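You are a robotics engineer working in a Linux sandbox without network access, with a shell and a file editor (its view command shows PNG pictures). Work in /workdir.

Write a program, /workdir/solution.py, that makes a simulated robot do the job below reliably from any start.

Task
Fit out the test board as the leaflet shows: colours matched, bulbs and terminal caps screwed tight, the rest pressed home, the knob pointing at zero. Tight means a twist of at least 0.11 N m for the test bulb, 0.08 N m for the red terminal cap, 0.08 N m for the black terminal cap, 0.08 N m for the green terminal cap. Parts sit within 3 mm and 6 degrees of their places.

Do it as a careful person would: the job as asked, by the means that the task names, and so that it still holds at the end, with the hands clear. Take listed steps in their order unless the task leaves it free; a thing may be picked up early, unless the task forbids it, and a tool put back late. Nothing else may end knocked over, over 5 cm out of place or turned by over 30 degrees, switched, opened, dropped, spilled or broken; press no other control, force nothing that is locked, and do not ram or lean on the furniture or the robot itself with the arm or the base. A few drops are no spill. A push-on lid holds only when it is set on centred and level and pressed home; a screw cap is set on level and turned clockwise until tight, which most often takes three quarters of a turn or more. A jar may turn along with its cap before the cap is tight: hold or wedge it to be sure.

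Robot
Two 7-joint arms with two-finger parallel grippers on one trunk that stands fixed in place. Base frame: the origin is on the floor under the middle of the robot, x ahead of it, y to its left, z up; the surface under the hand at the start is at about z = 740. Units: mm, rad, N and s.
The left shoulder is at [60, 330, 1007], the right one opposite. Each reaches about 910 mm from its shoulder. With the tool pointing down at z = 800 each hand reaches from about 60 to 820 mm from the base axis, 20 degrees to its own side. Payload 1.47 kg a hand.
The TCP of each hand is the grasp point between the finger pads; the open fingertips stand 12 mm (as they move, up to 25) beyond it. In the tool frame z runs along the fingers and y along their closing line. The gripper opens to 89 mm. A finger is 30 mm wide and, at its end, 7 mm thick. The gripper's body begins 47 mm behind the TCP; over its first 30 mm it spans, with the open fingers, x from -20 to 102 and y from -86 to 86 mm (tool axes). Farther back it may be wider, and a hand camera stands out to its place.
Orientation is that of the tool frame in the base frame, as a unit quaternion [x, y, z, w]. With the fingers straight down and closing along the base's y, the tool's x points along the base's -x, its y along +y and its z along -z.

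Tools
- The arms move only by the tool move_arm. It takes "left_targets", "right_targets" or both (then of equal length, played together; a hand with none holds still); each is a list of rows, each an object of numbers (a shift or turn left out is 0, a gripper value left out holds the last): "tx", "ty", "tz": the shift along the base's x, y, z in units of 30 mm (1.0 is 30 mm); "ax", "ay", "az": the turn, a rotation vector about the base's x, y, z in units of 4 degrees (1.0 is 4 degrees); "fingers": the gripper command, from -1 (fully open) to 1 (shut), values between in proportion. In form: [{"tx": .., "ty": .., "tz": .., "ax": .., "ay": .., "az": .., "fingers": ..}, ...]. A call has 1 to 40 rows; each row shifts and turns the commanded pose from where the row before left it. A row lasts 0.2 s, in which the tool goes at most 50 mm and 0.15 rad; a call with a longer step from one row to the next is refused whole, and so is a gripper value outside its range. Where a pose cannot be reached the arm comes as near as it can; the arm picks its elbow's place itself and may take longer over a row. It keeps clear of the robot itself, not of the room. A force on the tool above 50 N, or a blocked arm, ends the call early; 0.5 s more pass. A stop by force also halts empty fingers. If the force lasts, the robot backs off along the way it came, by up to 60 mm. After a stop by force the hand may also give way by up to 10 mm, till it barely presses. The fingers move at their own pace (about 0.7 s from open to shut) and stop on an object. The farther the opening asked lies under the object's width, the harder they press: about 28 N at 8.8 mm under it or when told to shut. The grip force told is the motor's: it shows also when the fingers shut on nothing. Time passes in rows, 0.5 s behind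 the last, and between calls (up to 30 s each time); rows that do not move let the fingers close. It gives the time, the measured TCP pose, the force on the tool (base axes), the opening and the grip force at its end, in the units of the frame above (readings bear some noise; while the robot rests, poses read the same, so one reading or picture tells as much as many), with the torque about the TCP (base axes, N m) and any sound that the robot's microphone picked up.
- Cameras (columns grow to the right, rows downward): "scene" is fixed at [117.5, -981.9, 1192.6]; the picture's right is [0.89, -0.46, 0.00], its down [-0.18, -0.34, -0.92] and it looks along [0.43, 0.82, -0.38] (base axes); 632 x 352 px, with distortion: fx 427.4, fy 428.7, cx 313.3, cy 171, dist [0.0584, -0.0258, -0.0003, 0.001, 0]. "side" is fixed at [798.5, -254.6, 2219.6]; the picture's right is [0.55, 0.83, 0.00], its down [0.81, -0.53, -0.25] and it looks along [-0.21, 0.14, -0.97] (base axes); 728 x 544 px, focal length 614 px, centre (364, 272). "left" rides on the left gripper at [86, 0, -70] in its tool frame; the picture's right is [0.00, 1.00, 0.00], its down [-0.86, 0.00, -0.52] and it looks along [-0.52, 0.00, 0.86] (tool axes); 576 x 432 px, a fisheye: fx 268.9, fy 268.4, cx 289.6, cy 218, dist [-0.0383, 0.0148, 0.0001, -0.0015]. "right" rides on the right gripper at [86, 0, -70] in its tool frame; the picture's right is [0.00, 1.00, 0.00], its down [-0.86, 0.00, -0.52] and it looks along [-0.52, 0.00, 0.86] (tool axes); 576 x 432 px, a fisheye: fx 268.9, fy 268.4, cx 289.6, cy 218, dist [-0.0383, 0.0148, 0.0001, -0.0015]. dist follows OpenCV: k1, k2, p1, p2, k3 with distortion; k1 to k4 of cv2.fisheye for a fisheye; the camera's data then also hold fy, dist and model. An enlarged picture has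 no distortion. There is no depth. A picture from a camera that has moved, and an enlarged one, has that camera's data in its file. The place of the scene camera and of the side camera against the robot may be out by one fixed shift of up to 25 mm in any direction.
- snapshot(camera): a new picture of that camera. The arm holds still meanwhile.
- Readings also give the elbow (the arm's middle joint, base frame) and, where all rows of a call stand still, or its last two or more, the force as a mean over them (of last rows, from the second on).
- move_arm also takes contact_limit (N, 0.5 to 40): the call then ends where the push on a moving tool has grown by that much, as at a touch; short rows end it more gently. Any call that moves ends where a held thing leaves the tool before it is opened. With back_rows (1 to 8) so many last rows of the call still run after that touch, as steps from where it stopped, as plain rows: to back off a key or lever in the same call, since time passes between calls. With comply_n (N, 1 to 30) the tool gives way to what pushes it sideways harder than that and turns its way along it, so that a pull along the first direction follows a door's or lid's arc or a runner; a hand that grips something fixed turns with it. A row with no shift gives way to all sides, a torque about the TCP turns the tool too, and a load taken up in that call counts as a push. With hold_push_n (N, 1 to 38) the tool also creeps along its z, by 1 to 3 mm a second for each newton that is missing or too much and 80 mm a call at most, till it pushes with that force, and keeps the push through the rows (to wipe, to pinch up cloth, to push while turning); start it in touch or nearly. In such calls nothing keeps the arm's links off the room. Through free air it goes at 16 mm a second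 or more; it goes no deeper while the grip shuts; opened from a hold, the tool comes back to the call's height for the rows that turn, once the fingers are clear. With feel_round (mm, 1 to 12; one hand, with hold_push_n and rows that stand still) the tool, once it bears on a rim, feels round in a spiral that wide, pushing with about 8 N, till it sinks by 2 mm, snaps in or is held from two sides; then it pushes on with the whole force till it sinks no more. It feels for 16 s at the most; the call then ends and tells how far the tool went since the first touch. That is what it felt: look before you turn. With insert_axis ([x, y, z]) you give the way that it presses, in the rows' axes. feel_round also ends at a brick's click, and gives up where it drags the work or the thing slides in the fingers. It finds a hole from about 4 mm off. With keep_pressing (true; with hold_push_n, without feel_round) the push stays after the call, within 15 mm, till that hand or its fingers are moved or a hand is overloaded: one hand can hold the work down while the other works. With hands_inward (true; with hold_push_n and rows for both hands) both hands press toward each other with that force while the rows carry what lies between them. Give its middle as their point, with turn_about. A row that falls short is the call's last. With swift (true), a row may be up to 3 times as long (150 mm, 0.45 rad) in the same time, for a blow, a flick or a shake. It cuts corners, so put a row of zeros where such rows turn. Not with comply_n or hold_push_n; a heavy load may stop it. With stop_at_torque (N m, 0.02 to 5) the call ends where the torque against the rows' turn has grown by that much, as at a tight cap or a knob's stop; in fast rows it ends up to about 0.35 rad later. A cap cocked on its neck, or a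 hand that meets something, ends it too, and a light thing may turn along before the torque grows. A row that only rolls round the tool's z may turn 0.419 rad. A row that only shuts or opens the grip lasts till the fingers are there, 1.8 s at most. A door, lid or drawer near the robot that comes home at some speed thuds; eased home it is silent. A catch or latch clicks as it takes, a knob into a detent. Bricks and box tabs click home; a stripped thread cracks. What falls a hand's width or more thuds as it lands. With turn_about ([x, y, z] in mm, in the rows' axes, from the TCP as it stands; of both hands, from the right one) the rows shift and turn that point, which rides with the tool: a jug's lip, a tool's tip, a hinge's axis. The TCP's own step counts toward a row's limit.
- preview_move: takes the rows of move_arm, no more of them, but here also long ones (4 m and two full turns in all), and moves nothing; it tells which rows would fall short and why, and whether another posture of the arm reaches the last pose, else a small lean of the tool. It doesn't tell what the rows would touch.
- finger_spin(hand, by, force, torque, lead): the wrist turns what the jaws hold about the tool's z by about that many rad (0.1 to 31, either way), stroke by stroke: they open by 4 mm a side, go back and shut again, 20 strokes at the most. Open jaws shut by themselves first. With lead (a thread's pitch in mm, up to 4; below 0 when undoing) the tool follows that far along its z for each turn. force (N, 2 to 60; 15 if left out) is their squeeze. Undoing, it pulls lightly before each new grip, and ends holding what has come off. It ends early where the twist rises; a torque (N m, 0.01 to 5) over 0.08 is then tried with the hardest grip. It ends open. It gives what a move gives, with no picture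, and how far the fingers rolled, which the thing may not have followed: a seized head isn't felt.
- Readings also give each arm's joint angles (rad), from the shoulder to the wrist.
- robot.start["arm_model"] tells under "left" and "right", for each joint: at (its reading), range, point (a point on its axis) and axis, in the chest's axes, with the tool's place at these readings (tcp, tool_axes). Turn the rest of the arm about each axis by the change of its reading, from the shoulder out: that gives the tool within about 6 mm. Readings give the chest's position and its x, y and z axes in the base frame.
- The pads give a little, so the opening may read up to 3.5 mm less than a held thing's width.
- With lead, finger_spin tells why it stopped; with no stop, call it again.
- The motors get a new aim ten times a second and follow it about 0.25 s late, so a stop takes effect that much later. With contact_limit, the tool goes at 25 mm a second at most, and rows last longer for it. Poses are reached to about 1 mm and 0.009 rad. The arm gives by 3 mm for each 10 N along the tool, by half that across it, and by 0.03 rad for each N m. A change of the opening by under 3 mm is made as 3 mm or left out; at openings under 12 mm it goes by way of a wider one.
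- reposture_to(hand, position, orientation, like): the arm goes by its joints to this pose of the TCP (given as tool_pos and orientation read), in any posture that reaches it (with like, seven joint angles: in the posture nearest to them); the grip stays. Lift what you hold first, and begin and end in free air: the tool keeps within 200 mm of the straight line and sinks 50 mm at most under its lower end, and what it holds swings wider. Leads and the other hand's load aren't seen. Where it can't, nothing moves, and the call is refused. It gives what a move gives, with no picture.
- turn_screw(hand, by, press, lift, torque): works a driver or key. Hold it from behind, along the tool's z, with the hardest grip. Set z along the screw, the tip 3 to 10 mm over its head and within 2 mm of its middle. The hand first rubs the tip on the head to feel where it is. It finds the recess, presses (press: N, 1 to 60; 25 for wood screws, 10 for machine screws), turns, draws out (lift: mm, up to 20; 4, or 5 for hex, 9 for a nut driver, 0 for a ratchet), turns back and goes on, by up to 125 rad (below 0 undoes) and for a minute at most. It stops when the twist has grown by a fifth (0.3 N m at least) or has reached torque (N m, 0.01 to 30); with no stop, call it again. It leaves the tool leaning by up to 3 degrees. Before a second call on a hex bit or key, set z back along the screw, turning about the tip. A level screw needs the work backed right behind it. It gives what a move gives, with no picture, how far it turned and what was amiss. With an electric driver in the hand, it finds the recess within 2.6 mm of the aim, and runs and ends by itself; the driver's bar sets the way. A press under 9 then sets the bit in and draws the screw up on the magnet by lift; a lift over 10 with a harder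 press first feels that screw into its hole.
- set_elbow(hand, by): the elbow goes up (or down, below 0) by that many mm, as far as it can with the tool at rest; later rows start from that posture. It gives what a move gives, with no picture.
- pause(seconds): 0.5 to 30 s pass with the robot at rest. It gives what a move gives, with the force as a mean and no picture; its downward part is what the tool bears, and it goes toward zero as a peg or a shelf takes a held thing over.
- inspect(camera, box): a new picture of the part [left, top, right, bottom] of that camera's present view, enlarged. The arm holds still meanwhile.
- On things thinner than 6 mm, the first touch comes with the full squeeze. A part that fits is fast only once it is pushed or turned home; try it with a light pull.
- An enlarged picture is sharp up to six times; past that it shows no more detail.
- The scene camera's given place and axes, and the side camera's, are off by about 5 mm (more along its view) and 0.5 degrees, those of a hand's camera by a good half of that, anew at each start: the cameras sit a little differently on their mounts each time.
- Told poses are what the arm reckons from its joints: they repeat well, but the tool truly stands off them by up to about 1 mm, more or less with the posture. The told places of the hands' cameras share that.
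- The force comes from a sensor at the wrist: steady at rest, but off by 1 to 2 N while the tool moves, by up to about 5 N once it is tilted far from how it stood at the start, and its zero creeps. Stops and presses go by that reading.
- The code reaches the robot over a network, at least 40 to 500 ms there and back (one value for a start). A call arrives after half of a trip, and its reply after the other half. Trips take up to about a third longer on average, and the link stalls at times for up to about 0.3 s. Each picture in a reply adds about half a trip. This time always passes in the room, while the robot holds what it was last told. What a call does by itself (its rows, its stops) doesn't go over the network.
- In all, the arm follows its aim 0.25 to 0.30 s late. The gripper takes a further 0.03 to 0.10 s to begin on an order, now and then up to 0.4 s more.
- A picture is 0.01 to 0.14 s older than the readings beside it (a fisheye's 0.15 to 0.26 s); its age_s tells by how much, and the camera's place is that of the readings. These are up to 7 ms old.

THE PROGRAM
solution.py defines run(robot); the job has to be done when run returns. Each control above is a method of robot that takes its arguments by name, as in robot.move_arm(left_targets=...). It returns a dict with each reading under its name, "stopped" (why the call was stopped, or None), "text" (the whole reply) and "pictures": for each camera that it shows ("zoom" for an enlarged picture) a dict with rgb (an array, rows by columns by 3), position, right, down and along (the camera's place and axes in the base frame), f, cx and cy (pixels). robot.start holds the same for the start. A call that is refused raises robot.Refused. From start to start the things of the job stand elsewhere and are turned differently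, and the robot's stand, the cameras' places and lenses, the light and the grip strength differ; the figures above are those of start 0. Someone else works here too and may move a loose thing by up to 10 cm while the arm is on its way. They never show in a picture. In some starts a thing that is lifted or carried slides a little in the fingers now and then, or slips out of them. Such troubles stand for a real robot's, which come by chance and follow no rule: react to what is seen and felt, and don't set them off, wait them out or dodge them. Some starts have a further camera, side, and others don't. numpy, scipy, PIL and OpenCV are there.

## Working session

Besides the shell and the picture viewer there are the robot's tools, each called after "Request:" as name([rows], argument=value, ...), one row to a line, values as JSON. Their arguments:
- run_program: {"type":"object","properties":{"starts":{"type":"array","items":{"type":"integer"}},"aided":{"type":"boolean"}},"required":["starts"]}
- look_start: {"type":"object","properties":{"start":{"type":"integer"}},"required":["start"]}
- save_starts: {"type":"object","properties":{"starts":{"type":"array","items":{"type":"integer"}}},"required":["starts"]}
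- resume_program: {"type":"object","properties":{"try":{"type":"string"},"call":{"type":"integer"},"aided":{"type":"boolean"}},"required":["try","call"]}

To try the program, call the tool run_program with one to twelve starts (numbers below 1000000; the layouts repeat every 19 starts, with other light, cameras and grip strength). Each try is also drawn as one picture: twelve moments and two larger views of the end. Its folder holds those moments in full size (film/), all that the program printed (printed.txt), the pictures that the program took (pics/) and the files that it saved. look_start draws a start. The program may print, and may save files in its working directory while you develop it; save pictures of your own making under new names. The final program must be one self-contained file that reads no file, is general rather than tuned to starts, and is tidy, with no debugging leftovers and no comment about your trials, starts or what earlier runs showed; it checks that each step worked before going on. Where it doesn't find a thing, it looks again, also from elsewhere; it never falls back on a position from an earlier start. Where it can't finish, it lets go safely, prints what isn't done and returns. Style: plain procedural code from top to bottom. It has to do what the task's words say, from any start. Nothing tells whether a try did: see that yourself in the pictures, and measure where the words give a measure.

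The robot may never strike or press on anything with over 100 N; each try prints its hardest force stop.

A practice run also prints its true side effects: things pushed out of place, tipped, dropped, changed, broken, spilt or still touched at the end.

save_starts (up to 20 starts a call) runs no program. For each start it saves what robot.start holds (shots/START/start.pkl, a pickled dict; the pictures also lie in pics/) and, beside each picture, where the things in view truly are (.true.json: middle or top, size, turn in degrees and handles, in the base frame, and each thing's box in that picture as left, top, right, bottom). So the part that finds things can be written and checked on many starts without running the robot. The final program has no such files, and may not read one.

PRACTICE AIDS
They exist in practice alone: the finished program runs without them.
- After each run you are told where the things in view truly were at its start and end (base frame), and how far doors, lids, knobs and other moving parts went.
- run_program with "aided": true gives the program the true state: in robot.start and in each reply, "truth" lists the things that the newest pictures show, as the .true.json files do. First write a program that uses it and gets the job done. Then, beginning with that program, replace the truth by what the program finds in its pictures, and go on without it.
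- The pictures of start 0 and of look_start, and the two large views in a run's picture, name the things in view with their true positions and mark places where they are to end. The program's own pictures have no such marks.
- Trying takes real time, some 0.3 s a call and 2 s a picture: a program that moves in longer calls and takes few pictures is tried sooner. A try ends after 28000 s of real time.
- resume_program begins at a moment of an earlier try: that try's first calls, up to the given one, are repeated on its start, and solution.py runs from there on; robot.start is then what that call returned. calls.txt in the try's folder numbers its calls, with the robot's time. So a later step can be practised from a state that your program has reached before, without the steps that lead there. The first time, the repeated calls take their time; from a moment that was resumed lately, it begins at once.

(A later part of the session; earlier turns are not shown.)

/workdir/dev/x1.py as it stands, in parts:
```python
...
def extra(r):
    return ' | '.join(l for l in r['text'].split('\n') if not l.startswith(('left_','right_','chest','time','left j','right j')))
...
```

View /workdir/pics/a.png

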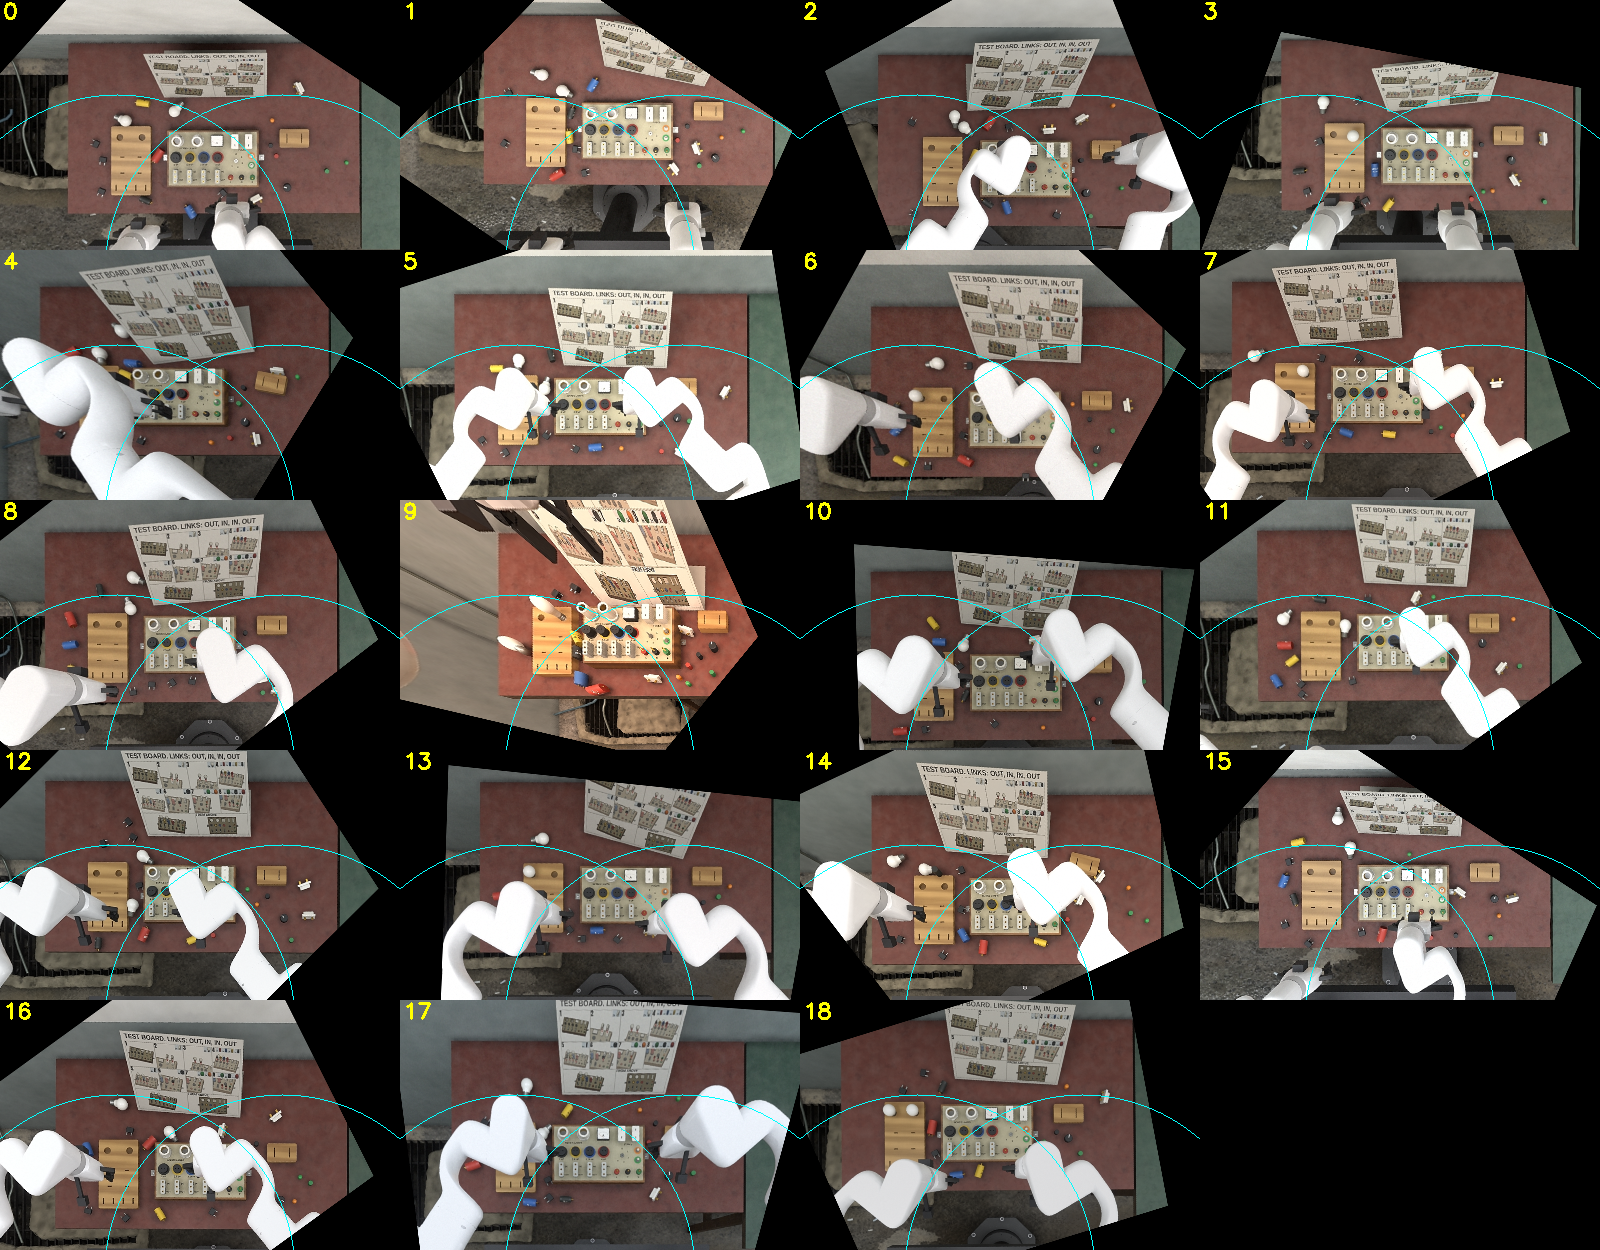

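```bash
cd /workdir && cat dev/kin.py && cat dev/x1.py
```

```text
import numpy as np
from scipy.spatial.transform import Rotation as Rot
SHOULDER={'left':np.array([60.,330,1007]),'right':np.array([60.,-330,1007])}
SIDE={'left':1,'right':-1}
UPPER=np.array([52.5,0,293.]); FORE=np.array([-77.5,0,342.5]); WRIST=np.array([-76.,0,247.])
LIM=np.array([[-3.05433,3.05433],[-2.02458,2.05949],[-3.05433,3.05433],[-0.05236,3.15905],[-3.05433,3.05433],[-1.65806,3.10669],[-3.05433,3.05433]])
FLIP=np.diag([-1.,-1,1])
def turn(axis,a):
    a=np.asarray(a,float); M=np.zeros(a.shape+(3,3)); i,j=(axis+1)%3,(axis+2)%3
    M[...,axis,axis]=1; M[...,i,i]=M[...,j,j]=np.cos(a); M[...,j,i]=np.sin(a); M[...,i,j]=-np.sin(a)
    return M
def fk(h,q):
    q=np.asarray(q,float); s=-SIDE[h]
    R3=turn(2,s*q[...,0])@turn(1,q[...,1])@turn(2,s*q[...,2]); R4=R3@turn(1,q[...,3])
    R6=R4@turn(2,s*q[...,4])@turn(1,q[...,5])
    E=SHOULDER[h]+R3@UPPER; W=E+R4@FORE
    return W+R6@WRIST, R6@turn(2,s*q[...,6])@FLIP, E, W
def wrap(a): return (a+np.pi)%(2*np.pi)-np.pi
def postures(h,p,R):
    s=-SIDE[h]; q7=np.arange(-2.9,2.9,.02)
    R6=R@FLIP@turn(2,-s*q7); w=p-R6@WRIST-SHOULDER[h]
    c=((w**2).sum(1)-UPPER@UPPER-FORE@FORE)/(2*np.linalg.norm(UPPER)*np.linalg.norm(FORE))
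    q4=np.arccos(np.clip(c,-1,1))+np.arctan2(UPPER[0],UPPER[2])-np.arctan2(FORE[0],FORE[2])
    w4=turn(1,-q4)@UPPER+FORE; w6=np.einsum('nji,nj->ni',R6,w); sn=-w6[:,1]/w4[:,0]
    ok=(np.abs(c)<1)&(np.abs(sn)<1)
    q7,q4,w4,w6,sn,R6=(a[ok] for a in (q7,q4,w4,w6,sn,R6)); out=[]
    for t5 in (np.arcsin(sn),wrap(np.pi-np.arcsin(sn))):
        q6=wrap(np.arctan2(w4[:,0]*np.cos(t5),w4[:,2])-np.arctan2(w6[:,0],w6[:,2]))
        R3=R6@turn(1,-q6)@turn(2,-t5)@turn(1,-q4)
        for g in (1,-1):
            t1=np.arctan2(g*R3[:,1,2],g*R3[:,0,2]); t3=np.arctan2(g*R3[:,2,1],-g*R3[:,2,0])
            out.append(np.c_[s*t1,g*np.arccos(np.clip(R3[:,2,2],-1,1)),s*t3,q4,s*t5,q6,q7])
    q=np.vstack(out)
    return q[((q>LIM[:,0]+.1)&(q<LIM[:,1]-.1)).all(1)]
def best(h,p,R,near=None):
    q=postures(h,np.array(p,float),R)
    if not len(q): return None
    cost=(q[:,2]**2*.3+q[:,4]**2*.3)-fk(h,q)[2][:,2]/150+np.maximum(np.abs(q[:,6])-2.4,0)**2*4
    if near is not None: cost+=.05*((q-near)**2).sum(1)
    return q[cost.argmin()]
import time, pickle, traceback, cv2
from scipy.spatial.transform import Slerp
np.set_printoptions(precision=2,suppress=True,linewidth=170)
DOWN=np.diag([-1.,1,-1])
def rz(a): return turn(2,np.radians(a))
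def ry(a): return turn(1,np.radians(a))
def rx(a): return turn(0,np.radians(a))
S={}; LOG=[]
OTHER={'left':'right','right':'left'}
def note(r):
    if 'left_tool_pos' in r: S['r']=r
    return r
def pose(h):
    r=S['r']; return np.array(r[h+'_tool_pos'],float), Rot.from_quat(r[h+'_orientation']).as_matrix()
def joints(h): return np.array(S['r'][h+'_joint angles'])
def tip(w): return np.sqrt(55**2-(w/2-9)**2)-29.9
def fcmd(w): return float(np.clip(1-2*w/89,-1,1))
def row(d=(0,0,0),w=(0,0,0)): return dict(zip(['tx','ty','tz','ax','ay','az'],map(float,np.r_[np.array(d)/30,np.degrees(w)/4])))
def extra(r):
    return ' | '.join(l for l in r['text'].split('\n') if not l.startswith(('left_','right_','chest','time','left j','right j')))
def call(h,rows,tag='',**k):
    r=note(S['robot'].move_arm(**{h+'_targets':rows},**k))
    if tag or r['stopped'] or 'heard' in r['text']: print(tag,h,'t',r['time'],pose(h)[0],'F',r[h+'_ft_force'],r[h+'_ft_torque'],'w',r[h+'_width'],r[h+'_gripper_force'],extra(r)); return r
def go(h,p,R,step=45,w=None,tag='go',**k):
    p=np.array(p,float); p0,R0=pose(h); q0=joints(h); q=best(h,p,R,q0); s=-SIDE[h]
    if q is None: raise Exception('no ik %s %s'%(h,p))
    if Rot.from_matrix(R@R0.T).magnitude()<.3: q=q0
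    A=R0@turn(2,-s*q0[6]); B=R@turn(2,-s*q[6]); v=Rot.from_matrix(B@A.T).as_rotvec()
    def at(n): return [Rot.from_rotvec(v*t).as_matrix()@A@turn(2,s*(q0[6]+t*(q[6]-q0[6]))) for t in np.linspace(0,1,n+1)]
    Rs=at(10); ang=max(Rot.from_matrix(b@a.T).magnitude() for a,b in zip(Rs,Rs[1:]))*10
    n=int(max(1,np.ceil(max(np.linalg.norm(p-p0)/step,ang/.14)))); Rs=at(n)
    rows=[row((p-p0)/n,Rot.from_matrix(b@a.T).as_rotvec()) for a,b in zip(Rs,Rs[1:])]+[{},{}]
    if w is not None: rows[0]['fingers']=fcmd(w)
    while rows:
        r=call(h,rows[:40],tag if tag!='go' else '',**k); rows=rows[40:]
        if r['stopped']: break
    a,Q=pose(h); e=np.degrees(Rot.from_matrix(Q@R.T).as_rotvec())
    if np.linalg.norm(a-p)>2.5 or np.linalg.norm(e)>1: print('    err',a-p,e,joints(h),q)
    return r
def grip(h,w): return call(h,[{'fingers':fcmd(w)}],'grip')
def proj(h,P):
    p,R=pose(h); c=S['robot'].start['pictures'].get(h) or dict(dist=[-0.0383, 0.0148, 0.0001, -0.0015],cx=289.6,cy=218,f=268.9) if 'pictures' in S['robot'].start else None
    Rc=np.array([[0,1,0],[-.856,0,-.517],[-.517,0,.856]])
    v=Rc@(R.T@(np.array(P)-p)-[86.4,0,-70.2])
    th=np.arctan2(np.hypot(v[0],v[1]),v[2]); k=c['dist']
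    td=th*(1+k[0]*th**2+k[1]*th**4+k[2]*th**6+k[3]*th**8)
    return np.array([c['cx'],c['cy']])+c['f']*td*v[:2]/np.hypot(v[0],v[1])
def at(h,P,half,tag=''):
    u=proj(h,P); box=[max(0,u[0]-half),max(0,u[1]-half),min(576,u[0]+half),min(432,u[1]+half)]
    r=S['robot'].inspect(camera=h,box=[int(b) for b in box])
    LOG.append(dict(tag=tag,pic=r['pictures']['zoom'],hand=h,read={k:v for k,v in S['r'].items() if k not in('pictures','text')},box=box))
def frame(x,z):
    x=np.array(x,float); z=np.array(z,float); z/=np.linalg.norm(z); x-=z*(x@z); x/=np.linalg.norm(x); return np.c_[x,np.cross(z,x),z]
def dirn(a): return np.array([np.cos(np.radians(a)),np.sin(np.radians(a)),0])
UP=np.array([0,0,1.])
def run(robot):
    S['robot']=robot; note(robot.start)
    try: main(robot)
    except Exception: print(traceback.format_exc())
    pickle.dump(LOG,open('log.pkl','wb'))
def pick(h,O,M,gA,RA,w,wo):
    """part origin O, axes M; grasp gA, RA in the part's frame"""
    p=O+M@gA; R=M@RA
    go(h,[p[0],p[1],900],R,w=wo); go(h,p+[0,0,30],R); go(h,p,R,step=10); grip(h,0); go(h,[p[0],p[1],930],R)
def hand_over(h,gA,RA,gB,RB,wA,wB,H=np.array([430,0,900.])):
    b=OTHER[h]; s=SIDE[h]
    M=frame([0,s,1],[0,-s,1])
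    pA,TA,pB,TB=H+M@gA,M@RA,H+M@gB,M@RB
    at(h,pose(h)[0]+pose(h)[1]@[10,0,15],60,'A holds'); go(h,pA,TA); fix(h); go(b,pB-90*TB[:,2],TB,w=wB+14); fix(b)
    go(b,pB-25*TB[:,2],TB); go(b,pB,TB,step=10); grip(b,0); grip(h,wA+20); go(h,pA-70*TA[:,2],TA)
    at(h,H,60,'A sees'); at(b,H,60,'B sees')
    go(h,[350,450*s,1000],rz(180)@DOWN); fix(h)
def insert(h,P,M,gB,RB,pin,push=20,feel=4,off=(0,0,0)):
    p=P+M@gB+off; R=M@RB
    go(h,p+[0,0,90],R); fix(h)
    go(h,p+[0,0,pin+4],R)
    call(h,[{}]*3,'feel',hold_push_n=push,feel_round=feel); print('   from the place',pose(h)[0]-p+off)
    call(h,[row([0,0,-2])]*10,'push',contact_limit=30); print('   from the place',pose(h)[0]-p+off)
    return p,R
B0=np.array([525.,-54,0])
RA=frame([0,0,-1],[-1,0,0]); RB=frame([1,0,0],[0,0,-1])

def fix(h):
    p,R=pose(h); q=best(h,p,R,joints(h))
    if np.linalg.norm(fk(h,q)[2]-fk(h,joints(h))[2])>60 or abs(joints(h)[2])>1.2:
        path=fk(h,joints(h)+np.linspace(0,1,11)[:,None]*(q-joints(h)))[0]
        print('fix',h,joints(h),q,'dev',np.abs(path-p).max(0))
        note(S['robot'].reposture_to(hand=h,position=[float(v) for v in p],orientation=[float(v) for v in Rot.from_matrix(R).as_quat()],like=[float(v) for v in q]))
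def spin(h,**k):
    r=note(S['robot'].finger_spin(hand=h,**k)); print('spin',k,'t',r['time'],pose(h)[0],r[h+'_ft_force'],r[h+'_ft_torque'],r[h+'_width'],extra(r)); return r
def park(h): go(h,[350,450*SIDE[h],1000],rz(180)@DOWN); fix(h)
```

```bash
cd /workdir && sed -n '/^def main/,$p' solution.py; cat dev/show.py dev/mont.py dev/cam0.py; cat dev/ba.py
```

```text
def main(robot):
    park('left'); park('right')
    print('LINK')
    z=-dirn(131); M=frame(UP,z); O=np.array([377,-90,746.])-5*z
    gA=np.array([tip(29)-6+1.5,0,-5]); gB=np.array([0,0,12+tip(29)])
    pick('left',O,M,gA,RA,29,45)
    hand_over('left',gA,RA,gB,RB,29,29)
    p,R=insert('right',B0+[-77.5,-20,788.3],frame([0,1,0],UP),gB,RB,12,off=np.array([1.5,1.5,0]))
    grip('right',40); go('right',p+[0,0,100],R); at('right',B0+[-77.5,-20,795],60,'done')
    print('KNOB')
    M=frame(dirn(74-180+90),UP); g=np.array([0,0,4+tip(32)]); Rk=frame([1,0,0],[0,0,-1])
    M=frame(dirn(74),UP)
    pick('right',np.array([403,-356,740.]),M,g,Rk,32,50); at('right',pose('right')[0]-[0,0,15],60,'knob')
    p,R=insert('right',B0+[-8,-94,776],np.eye(3),g,Rk,12)
    grip('right',45); go('right',p+[0,0,100],R); at('right',B0+[-8,-94,785],60,'done')
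    print('LENS')
    g=np.array([0,0,3+tip(17)]); M=np.eye(3)
    pick('right',np.array([678,-295,740.]),M,g,Rk,17,35); at('right',pose('right')[0]-[0,0,15],60,'lens')
    p,R=insert('right',B0+[12,-156,775],np.eye(3),g,Rk,9)
    grip('right',27); go('right',p+[0,0,100],R); at('right',B0+[12,-156,785],60,'done')
    print('CAP')
    g=np.array([0,0,5+tip(19)]); M=frame([0,1,0],UP)
    pick('right',np.array([533,-312,740.]),M,g,Rk,19,35); at('right',pose('right')[0]-[0,0,15],60,'cap')
    P=B0+[-74,-72,781]; p=P+g; R=Rk
    go('right',p+[0,0,90],R); go('right',p+[0,0,16],R)
    call('right',[row([0,0,-1])]*20,'down',contact_limit=5); print(pose('right')[0]-p); at('right',P,60,'cap on')
    for k in range(3):
        spin('right',by=6.3,force=15,torque=.12,lead=1.0); print(pose('right')[0]-p)
    go('right',p+[0,0,100],R); at('right',P,60,'done')
    park('right')
    print('YELLOW')
    z=dirn(-98); M=frame(UP,z); O=np.array([750,236,753.5])-20.5*z
    go('left',[700,236,900],rz(180)@DOWN); at('left',[750,236,753],60,'yellow')
    print('BULB')
    z=dirn(-108)*np.sin(np.radians(79))+UP*np.cos(np.radians(79)); M=frame(UP,z); O=np.array([682,314,759.])-37.5*z
    RAf=M.T@frame(-dirn(-108),-UP); gA=M.T@(np.r_[(O+7*z)[:2],745+tip(26)]-O); gB=np.array([0,0,44+tip(45)])
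    pick('left',O,M,gA,RAf,26,45)
    hand_over('left',gA,RAf,gB,RB,26,45)
    P=B0+[74,60,778]; M=frame([0,1,0],UP); p=P+gB; R=M@RB
    go('right',p+[0,0,70],R); go('right',p+[0,0,26],R)
    call('right',[row([0,0,-1])]*35,'down',contact_limit=5); print(pose('right')[0]-p); at('right',P+[0,0,30],80,'bulb on')
    for k in range(3):
        spin('right',by=6.3,force=15,torque=.15,lead=3.6); print(pose('right')[0]-p)
    go('right',p+[0,0,70],R); at('right',P+[0,0,30],80,'done')
import sys; sys.path.insert(0,'/workdir/dev')
from mont import *
L=pickle.load(open(last()+'/log.pkl','rb'))
ims=[]
for l in L:
    im=l['pic']['rgb'].copy(); cv2.putText(im,l['tag'],(5,25),0,1,(255,255,0),2); ims.append(im)
mont(ims,int(sys.argv[1]),'/workdir/pics/a.png',int(sys.argv[2]))
import sys,pickle,cv2,numpy as np,glob,os
def last(): return sorted(glob.glob('/workdir/runs/*'))[-1]
def mont(ims,cols,out,size=None):
    ims=[np.ascontiguousarray(i) for i in ims]
    if size: ims=[cv2.resize(i,(size,int(size*i.shape[0]/i.shape[1])),interpolation=cv2.INTER_AREA) for i in ims]
    h=max(i.shape[0] for i in ims); w=max(i.shape[1] for i in ims)
    rows=(len(ims)+cols-1)//cols
    M=np.zeros((h*rows,w*cols,3),np.uint8)
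    for k,i in enumerate(ims): M[k//cols*h:k//cols*h+i.shape[0],k%cols*w:k%cols*w+i.shape[1]]=i if i.ndim==3 else i[...,None]
    cv2.imwrite(out,M[:,:,::-1])
import numpy as np, cv2, pickle
from scipy.spatial.transform import Rotation as Rot
def cam(l,corr=np.zeros(6)):
    pic=l['pic']; h=l['hand']; R=Rot.from_quat(l['read'][h+'_orientation']).as_matrix()
    A=np.array([pic['right'],pic['down'],pic['along']]); U,_,V=np.linalg.svd(A); A=U@V
    return np.array(pic['position'])+R@corr[:3], A@Rot.from_rotvec(R@corr[3:]).as_matrix().T, pic
def project(c,P):
    v=(np.asarray(P,float)-c[0])@c[1].T; p=c[2]
    return p['f']*v[...,:2]/v[...,2:]+[p['cx'],p['cy']]
def onplane(c,u,z):
    p=c[2]; u=np.asarray(u,float); d=np.concatenate([(u-[p['cx'],p['cy']])/p['f'],np.ones(u.shape[:-1]+(1,))],-1)@c[1]
    return c[0]+d*((z-c[0][2])/d[...,2:])
def ortho(c,C,hx,hy,res,U=(0,-1,0),V=(-1,0,0)):
    a=np.arange(-hx,hx+res/2,res); b=np.arange(-hy,hy+res/2,res)
    P=np.array(C,float)+a[None,:,None]*np.array(U,float)+b[:,None,None]*np.array(V,float)
    u=project(c,P).astype(np.float32)
    return cv2.remap(c[2]['rgb'],u[...,0],u[...,1],cv2.INTER_LINEAR)
import sys; sys.path.insert(0,'dev')
from cam0 import *; from mont import *
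from scipy.optimize import least_squares
np.set_printoptions(precision=2,suppress=True,linewidth=170)
L=pickle.load(open('runs/007_start0/log.pkl','rb'))
L=[l for l in L if 'grip' not in l['tag']][:19]
def tri(obs,corr=np.zeros(6)):
    A=np.zeros((3,3)); b=np.zeros(3)
    for i,(x,y) in zip((0,2,4,5),obs):
        c0=cam(L[i]); P=np.array([535+125-y*.5,-70+200-x*.5,780]); c=cam(L[i],corr); Q=onplane(c,project(c0,P),780)
        d=Q-c[0]; d/=np.linalg.norm(d); M=np.eye(3)-np.outer(d,d); A+=M; b+=M@c[0]
    return np.linalg.solve(A,b)
F=[]
for k in range(4):
    for j in range(3):
        F.append(('link',tri([([62,178,294,410][k],[365,405,444][j]),([58,174,291,408][k],[380,420,459][j]),([76,193,310,427][k],[373,413,452][j]),([56,174,292,409][k],[355,395,435][j])])))
for k in range(4):
    for j in range(2):
        F.append(('cap',tri([([53,168,283,399][k]+25*j,253),([49,164,280,396][k]+25*j,264),([62,178,294,410][k]+25*j,258),([47,163,279,396][k]+25*j,247)])))
for k in range(2):
    for j in range(2):
        F.append(('slot',tri([([559,674][k],[80,144][j]),([555,670][k],[98,162][j]),([580,696][k],[87,150][j]),([556,672][k],[68,132][j])])))
def detect(c,P,kind,rng):
    res=.2; im=ortho(c,P,rng+6,rng+6,res).astype(np.float32).mean(2)
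    y,x=np.mgrid[-25:26,-25:26]*res; r=np.hypot(x,y)
    if kind=='slot': inside=np.clip(1.3-np.abs(x),0,.4)*np.clip(4.2-np.abs(y),0,.4); m=(np.abs(x)<3.5)
    else: inside=np.clip((2.2 if kind=='link' else 2.0)-r,0,.4); m=r<4.5
    T=-inside.astype(np.float32)
    s=cv2.matchTemplate(im,T,cv2.TM_CCOEFF_NORMED); j,i=np.unravel_index(s.argmax(),s.shape)
    if not(0<i<s.shape[1]-1 and 0<j<s.shape[0]-1) or s.max()<.6 or im.min()==0: return None
    di=(s[j,i-1]-s[j,i+1])/(2*(s[j,i-1]+s[j,i+1]-2*s[j,i])); dj=(s[j-1,i]-s[j+1,i])/(2*(s[j-1,i]+s[j+1,i]-2*s[j,i]))
    n=(s.shape[0]-1)/2
    return project(c,P+[-(j+dj-n)*res,-(i+di-n)*res,0])
X=np.array([f[1] for f in F]); corr={'left':np.zeros(6),'right':np.zeros(6)}; own=np.zeros((len(L),3))
for rng in (5,2.5,2):
    obs=[]
    for i,l in enumerate(L):
        c=cam(l,corr[l['hand']])
        for k,f in enumerate(F):
            u=detect(c,X[k]+own[i],f[0],rng)
            if u is not None: obs.append((i,k,u))
    I=np.array([o[0] for o in obs]); K=np.array([o[1] for o in obs]); U=np.array([o[2] for o in obs])
    def res(v):
        X=v[12:12+72].reshape(-1,3); own=v[84:].reshape(-1,3); out=[]
        for i,l in enumerate(L):
            c=cam(l,v[:6]*[1,1,1,.01,.01,.01] if l['hand']=='left' else v[6:12]*[1,1,1,.01,.01,.01]); m=I==i
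            out.append(((project(c,X[K[m]]+own[i])-U[m])/.3).ravel())
        return np.concatenate(out+[own.ravel()/.4,v[:12]/np.tile([3,3,3,.5,.5,.5],2)])
    s=least_squares(res,np.r_[np.zeros(12),X.ravel(),own.ravel()],loss='soft_l1'); v=s.x
    corr={'left':v[:6]*[1,1,1,.01,.01,.01],'right':v[6:12]*[1,1,1,.01,.01,.01]}; X=v[12:84].reshape(-1,3); own=v[84:].reshape(-1,3)
    print(len(obs),np.median(np.abs(s.fun[:2*len(obs)]))*.3,v[:12])
print(np.c_[own,np.bincount(I,minlength=len(L))]); print(X)
pickle.dump((corr,own,X),open('dev/cal0.pkl','wb'))
cl=corr['left']
for n,o in dict(lamp1=[(63,95),(60,126),(101,108),(52,61)],lamp2=[(238,95),(235,126),(281,107),(231,60)],shaft=[(562,284),(559,290),(580,286),(560,273)],olens=[(687,243),(684,250),(692,246),(684,242)],glens=[(687,321),(684,327),(692,322),(684,320)],L=[(521,418),(518,441),(552,430),(521,402)],N=[(615,418),(612,441),(648,430),(616,401)],E=[(709,419),(705,440),(744,430),(711,401)],zero=[(555,236),(552,229),(531,231),(550,252)],oring=[(677,250),(673,243),(650,244),(669,266)],c1=[(14,52),(11,42),(-10,45),(7,68)],c2=[(733,52),(727,45),(706,52),(722,73)],c3=[(730,497),(727,489),(704,487),(722,510)],Lbase=[(514,417),(511,421),(506,418),(512,421)],meter=[(408,113),(405,123),(412,119),(405,112)]).items(): print(n,tri(o,cl))
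```

```bash
cd /workdir && python3 - <<'E'
for f in ('dev/x1.py','solution.py'):
    s=open(f).read()
    s=s.replace("extra(r)); return r\ndef go","extra(r))\n    return r\ndef go")
    open(f,'w').write(s)
E
grep -n -A4 "^def call" solution.py | cut -c1-150
```

```text
61:def call(h,rows,tag='',**k):
62-    r=note(S['robot'].move_arm(**{h+'_targets':rows},**k))
63-    if tag or r['stopped'] or 'heard' in r['text']: print(tag,h,'t',r['time'],pose(h)[0],'F',r[h+'_ft_force'],r[h+'_ft_torque'],'w',r[h+'_width'],r
64-    return r
65-def go(h,p,R,step=45,w=None,tag='go',**k):
```

Request:
run_program(starts=[0])

```text
start 0: the program ran to its end; ended at 415 s after 98 calls; force stops 0; side effects: none; picture: runs/010_start0/film.png
truly, at the start (base frame, mm): test bulb middle [682.0, 314.0, 759.0], turned 134.0 degrees; test bulb middle [727.0, 92.0, 759.0], turned 22.0 degrees; fuse carrier middle [353.0, -230.0, 752.0], turned 28.0 degrees; fuse carrier middle [809.0, -402.0, 752.0], turned -63.0 degrees; black capacitor middle [352.0, 219.0, 752.0], turned 66.0 degrees; shorting link middle [377.0, -90.0, 746.0], turned 131.0 degrees; yellow capacitor middle [750.0, 236.0, 753.0], turned -98.0 degrees; shorting link middle [383.0, 406.0, 746.0], turned 158.0 degrees; blue capacitor middle [312.0, 41.0, 755.0], turned 123.0 degrees; shorting link middle [584.0, 431.0, 746.0], turned 65.0 degrees; red capacitor middle [533.0, 172.0, 756.0], turned 55.0 degrees; shorting link middle [512.0, 399.0, 746.0], turned 169.0 degrees; regulator knob middle [403.0, -356.0, 749.0], turned -16.0 degrees; orange lens middle [678.0, -295.0, 748.0], turned -98.0 degrees; green lens middle [505.0, -600.0, 748.0], turned -159.0 degrees; red terminal cap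 middle [533.0, -312.0, 749.0], turned 167.0 degrees
truly, at the end (base frame, mm): test bulb middle [599.0, 5.0, 816.0], turned 119.0 degrees; test bulb middle [727.0, 92.0, 759.0], turned 22.0 degrees; fuse carrier middle [353.0, -230.0, 752.0], turned 28.0 degrees; fuse carrier middle [809.0, -402.0, 752.0], turned -63.0 degrees; black capacitor middle [352.0, 219.0, 752.0], turned 66.0 degrees; shorting link middle [380.0, -16.0, 746.0], turned 134.0 degrees; yellow capacitor middle [750.0, 236.0, 753.0], turned -98.0 degrees; shorting link middle [383.0, 406.0, 746.0], turned 158.0 degrees; blue capacitor middle [312.0, 41.0, 755.0], turned 123.0 degrees; shorting link middle [584.0, 431.0, 746.0], turned 65.0 degrees; red capacitor middle [533.0, 172.0, 756.0], turned 55.0 degrees; shorting link middle [512.0, 399.0, 746.0], turned 169.0 degrees; regulator knob middle [517.0, -149.0, 786.0], turned -89.0 degrees; orange lens middle [537.0, -211.0, 783.0], turned -112.0 degrees; green lens middle [505.0, -600.0, 748.0], turned -159.0 degrees; red terminal cap middle [451.0, -127.0, 791.0], turned 82.0 degrees
the commanded pose now lies on the row's line, as far along as the tool got
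   from the place [ 1.9 -0.8 -2.8]
grip right t 154.8 [ 537.8 -210.4  799.2] F [-0.3, 0.2, -0.3] [-0.01, -0.02, 0.01] w 27.2 0.0 heard: snap
CAP
grip right t 167.1 [ 533.4 -312.2  770.8] F [-0.2, 0.0, -0.1] [0.01, -0.03, 0.0] w 18.4 27.9 
down right t 179.5 [ 450.3 -126.3  815.7] F [-1.6, -0.6, 0.5] [-0.05, 0.0, 0.02] w 18.4 27.8 stopped in row 13 (right hand): the force on the tool changed by as much as was asked; the commanded pose now lies on the row's line, as far along as the tool got
[-0.7 -0.3  4.6]
spin {'by': 6.3, 'force': 15, 'torque': 0.12, 'lead': 1.0} t 207.6 [ 450.9 -126.3  814.9] [-0.5, 0.0, -0.2] [0.01, -0.07, 0.02] 28.7 fingers rolled: 6.301 | strokes: 4
[-0.1 -0.3  3.8]
spin {'by': 6.3, 'force': 15, 'torque': 0.12, 'lead': 1.0} t 235.1 [ 451.2 -126.5  814. ] [-0.3, 0.0, -0.4] [0.01, -0.04, 0.01] 28.7 fingers rolled: 6.301 | strokes: 4
[ 0.2 -0.5  2.9]
spin {'by': 6.3, 'force': 15, 'torque': 0.12, 'lead': 1.0} t 269.1 [ 452.1 -126.6  812.8] [-0.3, 0.1, -0.2] [-0.01, -0.04, 0.0] 28.7 fingers rolled: 5.463 | strokes: 5 | stopped: the twist at the wrist rose to the torque asked for
[ 1.1 -0.6  1.7]
YELLOW
BULB
grip left t 288.3 [691.2 342.3 770. ] F [-0.5, 0.0, 0.1] [-0.01, -0.04, -0.01] w 25.7 27.8 
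grip right t 304.7 [430.  -48.1 948.3] F [-0.8, 0.0, 0.0] [0.0, -0.06, -0.03] w 43.5 27.5 
grip left t 306.2 [430.2   4.5 918.6] F [-0.2, -0.1, -0.2] [-0.01, -0.01, 0.02] w 46.1 0.0 
fix left [ 0.06 -0.61 -0.36  2.45 -0.21  1.27 -0.18] [-0.32 -0.57 -0.06  2.46 -0.03  1.25 -0.36] dev [0.88 0.45 2.71]
down right t 323.6 [598.8   5.7 857.9] F [0.0, 0.3, 0.1] [0.0, -0.02, 0.0] w 43.5 28.2 stopped in row 16 (right hand): the force on the tool changed by as much as was asked; the commanded pose now lies on the row's line, as far along as the tool got
[-0.2  -0.3  12.48]
spin {'by': 6.3, 'force': 15, 'torque': 0.15, 'lead': 3.6} t 344.2 [599.    5.4 854.1] [-0.3, 0.2, -0.2] [-0.04, -0.04, 0.02] 63.9 fingers rolled: 6.301 | strokes: 3
[ 0.   -0.6   8.68]
spin {'by': 6.3, 'force': 15, 'torque': 0.15, 'lead': 3.6} t 372.9 [599.    5.4 851.6] [-0.4, 0.1, -0.1] [-0.02, -0.05, 0.0] 63.9 fingers rolled: 6.301 | strokes: 3
[ 0.   -0.6   6.18]
spin {'by': 6.3, 'force': 15, 'torque': 0.15, 'lead': 3.6} t 409.1 [598.6   6.2 849.2] [-0.5, 0.1, -0.1] [-0.02, -0.06, 0.02] 63.6 fingers rolled: 5.55 | strokes: 4 | stopped: the twist at the wrist rose to the torque asked for
[-0.4   0.2   3.78]
```

```bash
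cd /workdir && cut -c1-260 runs/010_start0/printed.txt | head -60; python3 dev/show.py 4 380
```

```text
fix right [ 0.3  -0.68 -0.55  2.44 -0.35  1.31 -0.05] [-0.28 -0.56 -0.09  2.46 -0.05  1.25 -0.34] dev [2.37 0.36 7.03]
LINK
grip left t 26.8 [370.4 -82.1 766.9] F [-0.1, -0.2, 0.1] [0.02, -0.03, 0.0] w 0.0 22.8 
grip right t 50.1 [429.2 -25.6 926.3] F [-0.2, 0.2, -0.1] [-0.01, -0.02, -0.02] w 0.0 22.4 
grip left t 51.8 [430.6  16.9 910.1] F [0.0, 0.0, -0.1] [0.0, 0.01, 0.01] w 49.1 0.0 
fix left [ 0.18 -0.64 -0.46  2.45 -0.28  1.29 -0.12] [-0.31 -0.57 -0.07  2.46 -0.04  1.25 -0.36] dev [1.57 0.31 4.61]
feel right t 85.0 [448.8 -73.6 812.9] F [1.9, 2.9, 6.4] [-0.04, -0.01, 0.02] w 0.0 22.8 the right tool went since the first touch: [0.1, -0.8, 0.1]
   from the place [  1.3    0.4  -12.22]
push right t 87.5 [449.  -73.5 813. ] F [0.1, -0.1, 0.9] [-0.04, 0.0, 0.02] w 0.0 22.3 stopped in row 8 (right hand): the force on the tool changed by as much as was asked; the commanded pose now lies on the row's line, as far along as the tool got
   from the place [  1.5    0.5  -12.12]
grip right t 89.2 [449.5 -73.4 812.7] F [-0.1, 0.2, -0.1] [-0.02, -0.02, 0.01] w 40.0 0.1 
KNOB
grip right t 100.7 [ 403.3 -356.   768.5] F [-0.1, 0.3, 0.0] [-0.05, -0.03, 0.01] w 32.0 27.3 
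feel right t 118.5 [ 517.1 -148.5  806.1] F [0.0, 0.2, 0.7] [-0.02, 0.0, 0.0] w 32.0 27.9 the right tool went since the first touch: [-0.2, -0.6, 0.0] | stopped in row 3 (right hand): it sank and bears again, or is held from two sides; the commanded pose is no
   from the place [ 0.1  -0.5   1.45]
push right t 121.5 [ 519.6 -148.1  797.6] F [-7.7, -3.6, 23.1] [-0.35, 0.18, 0.09] w 32.0 28.0 heard: snap
   from the place [ 2.6  -0.1  -7.05]
grip right t 123.3 [ 519.4 -148.1  797.5] F [-0.1, 0.3, -0.1] [-0.05, -0.01, 0.0] w 44.9 0.0 
    err [ -1.8   -1.   -11.85] [ 0.46  0.   -0.11] [ 0.41  0.15 -0.03  2.08  0.01  0.91  0.37] [ 0.41  0.33 -0.04  2.16  0.02  0.64  0.36]
LENS
grip right t 134.3 [ 678.4 -295.7  768.7] F [-0.1, 0.1, -0.1] [-0.03, -0.01, 0.01] w 16.8 27.7 
feel right t 150.3 [ 537.5 -210.6  803.1] F [0.0, -0.2, 1.3] [-0.05, -0.03, 0.02] w 16.8 28.1 the right tool went since the first touch: [-0.6, -0.7, -1.4] | heard: snap | stopped in row 3 (right hand): it sank and bears again, or is held from two sides; the c
   from the place [ 0.5 -0.6  0. ]
push right t 153.4 [ 538.9 -210.8  800.3] F [-1.1, -0.6, 1.5] [-0.05, -0.03, -0.01] w 16.3 27.8 heard: pop | stopped in row 10 (right hand): the force on the tool changed by as much as was asked; the commanded pose now lies on the row's line, as far along as t
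   from the place [ 1.9 -0.8 -2.8]
grip right t 154.8 [ 537.8 -210.4  799.2] F [-0.3, 0.2, -0.3] [-0.01, -0.02, 0.01] w 27.2 0.0 heard: snap
CAP
grip right t 167.1 [ 533.4 -312.2  770.8] F [-0.2, 0.0, -0.1] [0.01, -0.03, 0.0] w 18.4 27.9 
down right t 179.5 [ 450.3 -126.3  815.7] F [-1.6, -0.6, 0.5] [-0.05, 0.0, 0.02] w 18.4 27.8 stopped in row 13 (right hand): the force on the tool changed by as much as was asked; the commanded pose now lies on the row's line, as far along as the tool got
[-0.7 -0.3  4.6]
spin {'by': 6.3, 'force': 15, 'torque': 0.12, 'lead': 1.0} t 207.6 [ 450.9 -126.3  814.9] [-0.5, 0.0, -0.2] [0.01, -0.07, 0.02] 28.7 fingers rolled: 6.301 | strokes: 4
[-0.1 -0.3  3.8]
spin {'by': 6.3, 'force': 15, 'torque': 0.12, 'lead': 1.0} t 235.1 [ 451.2 -126.5  814. ] [-0.3, 0.0, -0.4] [0.01, -0.04, 0.01] 28.7 fingers rolled: 6.301 | strokes: 4
[ 0.2 -0.5  2.9]
spin {'by': 6.3, 'force': 15, 'torque': 0.12, 'lead': 1.0} t 269.1 [ 452.1 -126.6  812.8] [-0.3, 0.1, -0.2] [-0.01, -0.04, 0.0] 28.7 fingers rolled: 5.463 | strokes: 5 | stopped: the twist at the wrist rose to the torque asked for
[ 1.1 -0.6  1.7]
YELLOW
BULB
grip left t 288.3 [691.2 342.3 770. ] F [-0.5, 0.0, 0.1] [-0.01, -0.04, -0.01] w 25.7 27.8 
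grip right t 304.7 [430.  -48.1 948.3] F [-0.8, 0.0, 0.0] [0.0, -0.06, -0.03] w 43.5 27.5 
grip left t 306.2 [430.2   4.5 918.6] F [-0.2, -0.1, -0.2] [-0.01, -0.01, 0.02] w 46.1 0.0 
fix left [ 0.06 -0.61 -0.36  2.45 -0.21  1.27 -0.18] [-0.32 -0.57 -0.06  2.46 -0.03  1.25 -0.36] dev [0.88 0.45 2.71]
down right t 323.6 [598.8   5.7 857.9] F [0.0, 0.3, 0.1] [0.0, -0.02, 0.0] w 43.5 28.2 stopped in row 16 (right hand): the force on the tool changed by as much as was asked; the commanded pose now lies on the row's line, as far along as the tool got
[-0.2  -0.3  12.48]
spin {'by': 6.3, 'force': 15, 'torque': 0.15, 'lead': 3.6} t 344.2 [599.    5.4 854.1] [-0.3, 0.2, -0.2] [-0.04, -0.04, 0.02] 63.9 fingers rolled: 6.301 | strokes: 3
[ 0.   -0.6   8.68]
spin {'by': 6.3, 'force': 15, 'torque': 0.15, 'lead': 3.6} t 372.9 [599.    5.4 851.6] [-0.4, 0.1, -0.1] [-0.02, -0.05, 0.0] 63.9 fingers rolled: 6.301 | strokes: 3
[ 0.   -0.6   6.18]
spin {'by': 6.3, 'force': 15, 'torque': 0.15, 'lead': 3.6} t 409.1 [598.6   6.2 849.2] [-0.5, 0.1, -0.1] [-0.02, -0.06, 0.02] 63.6 fingers rolled: 5.55 | strokes: 4 | stopped: the twist at the wrist rose to the torque asked for
[-0.4   0.2   3.78]
```

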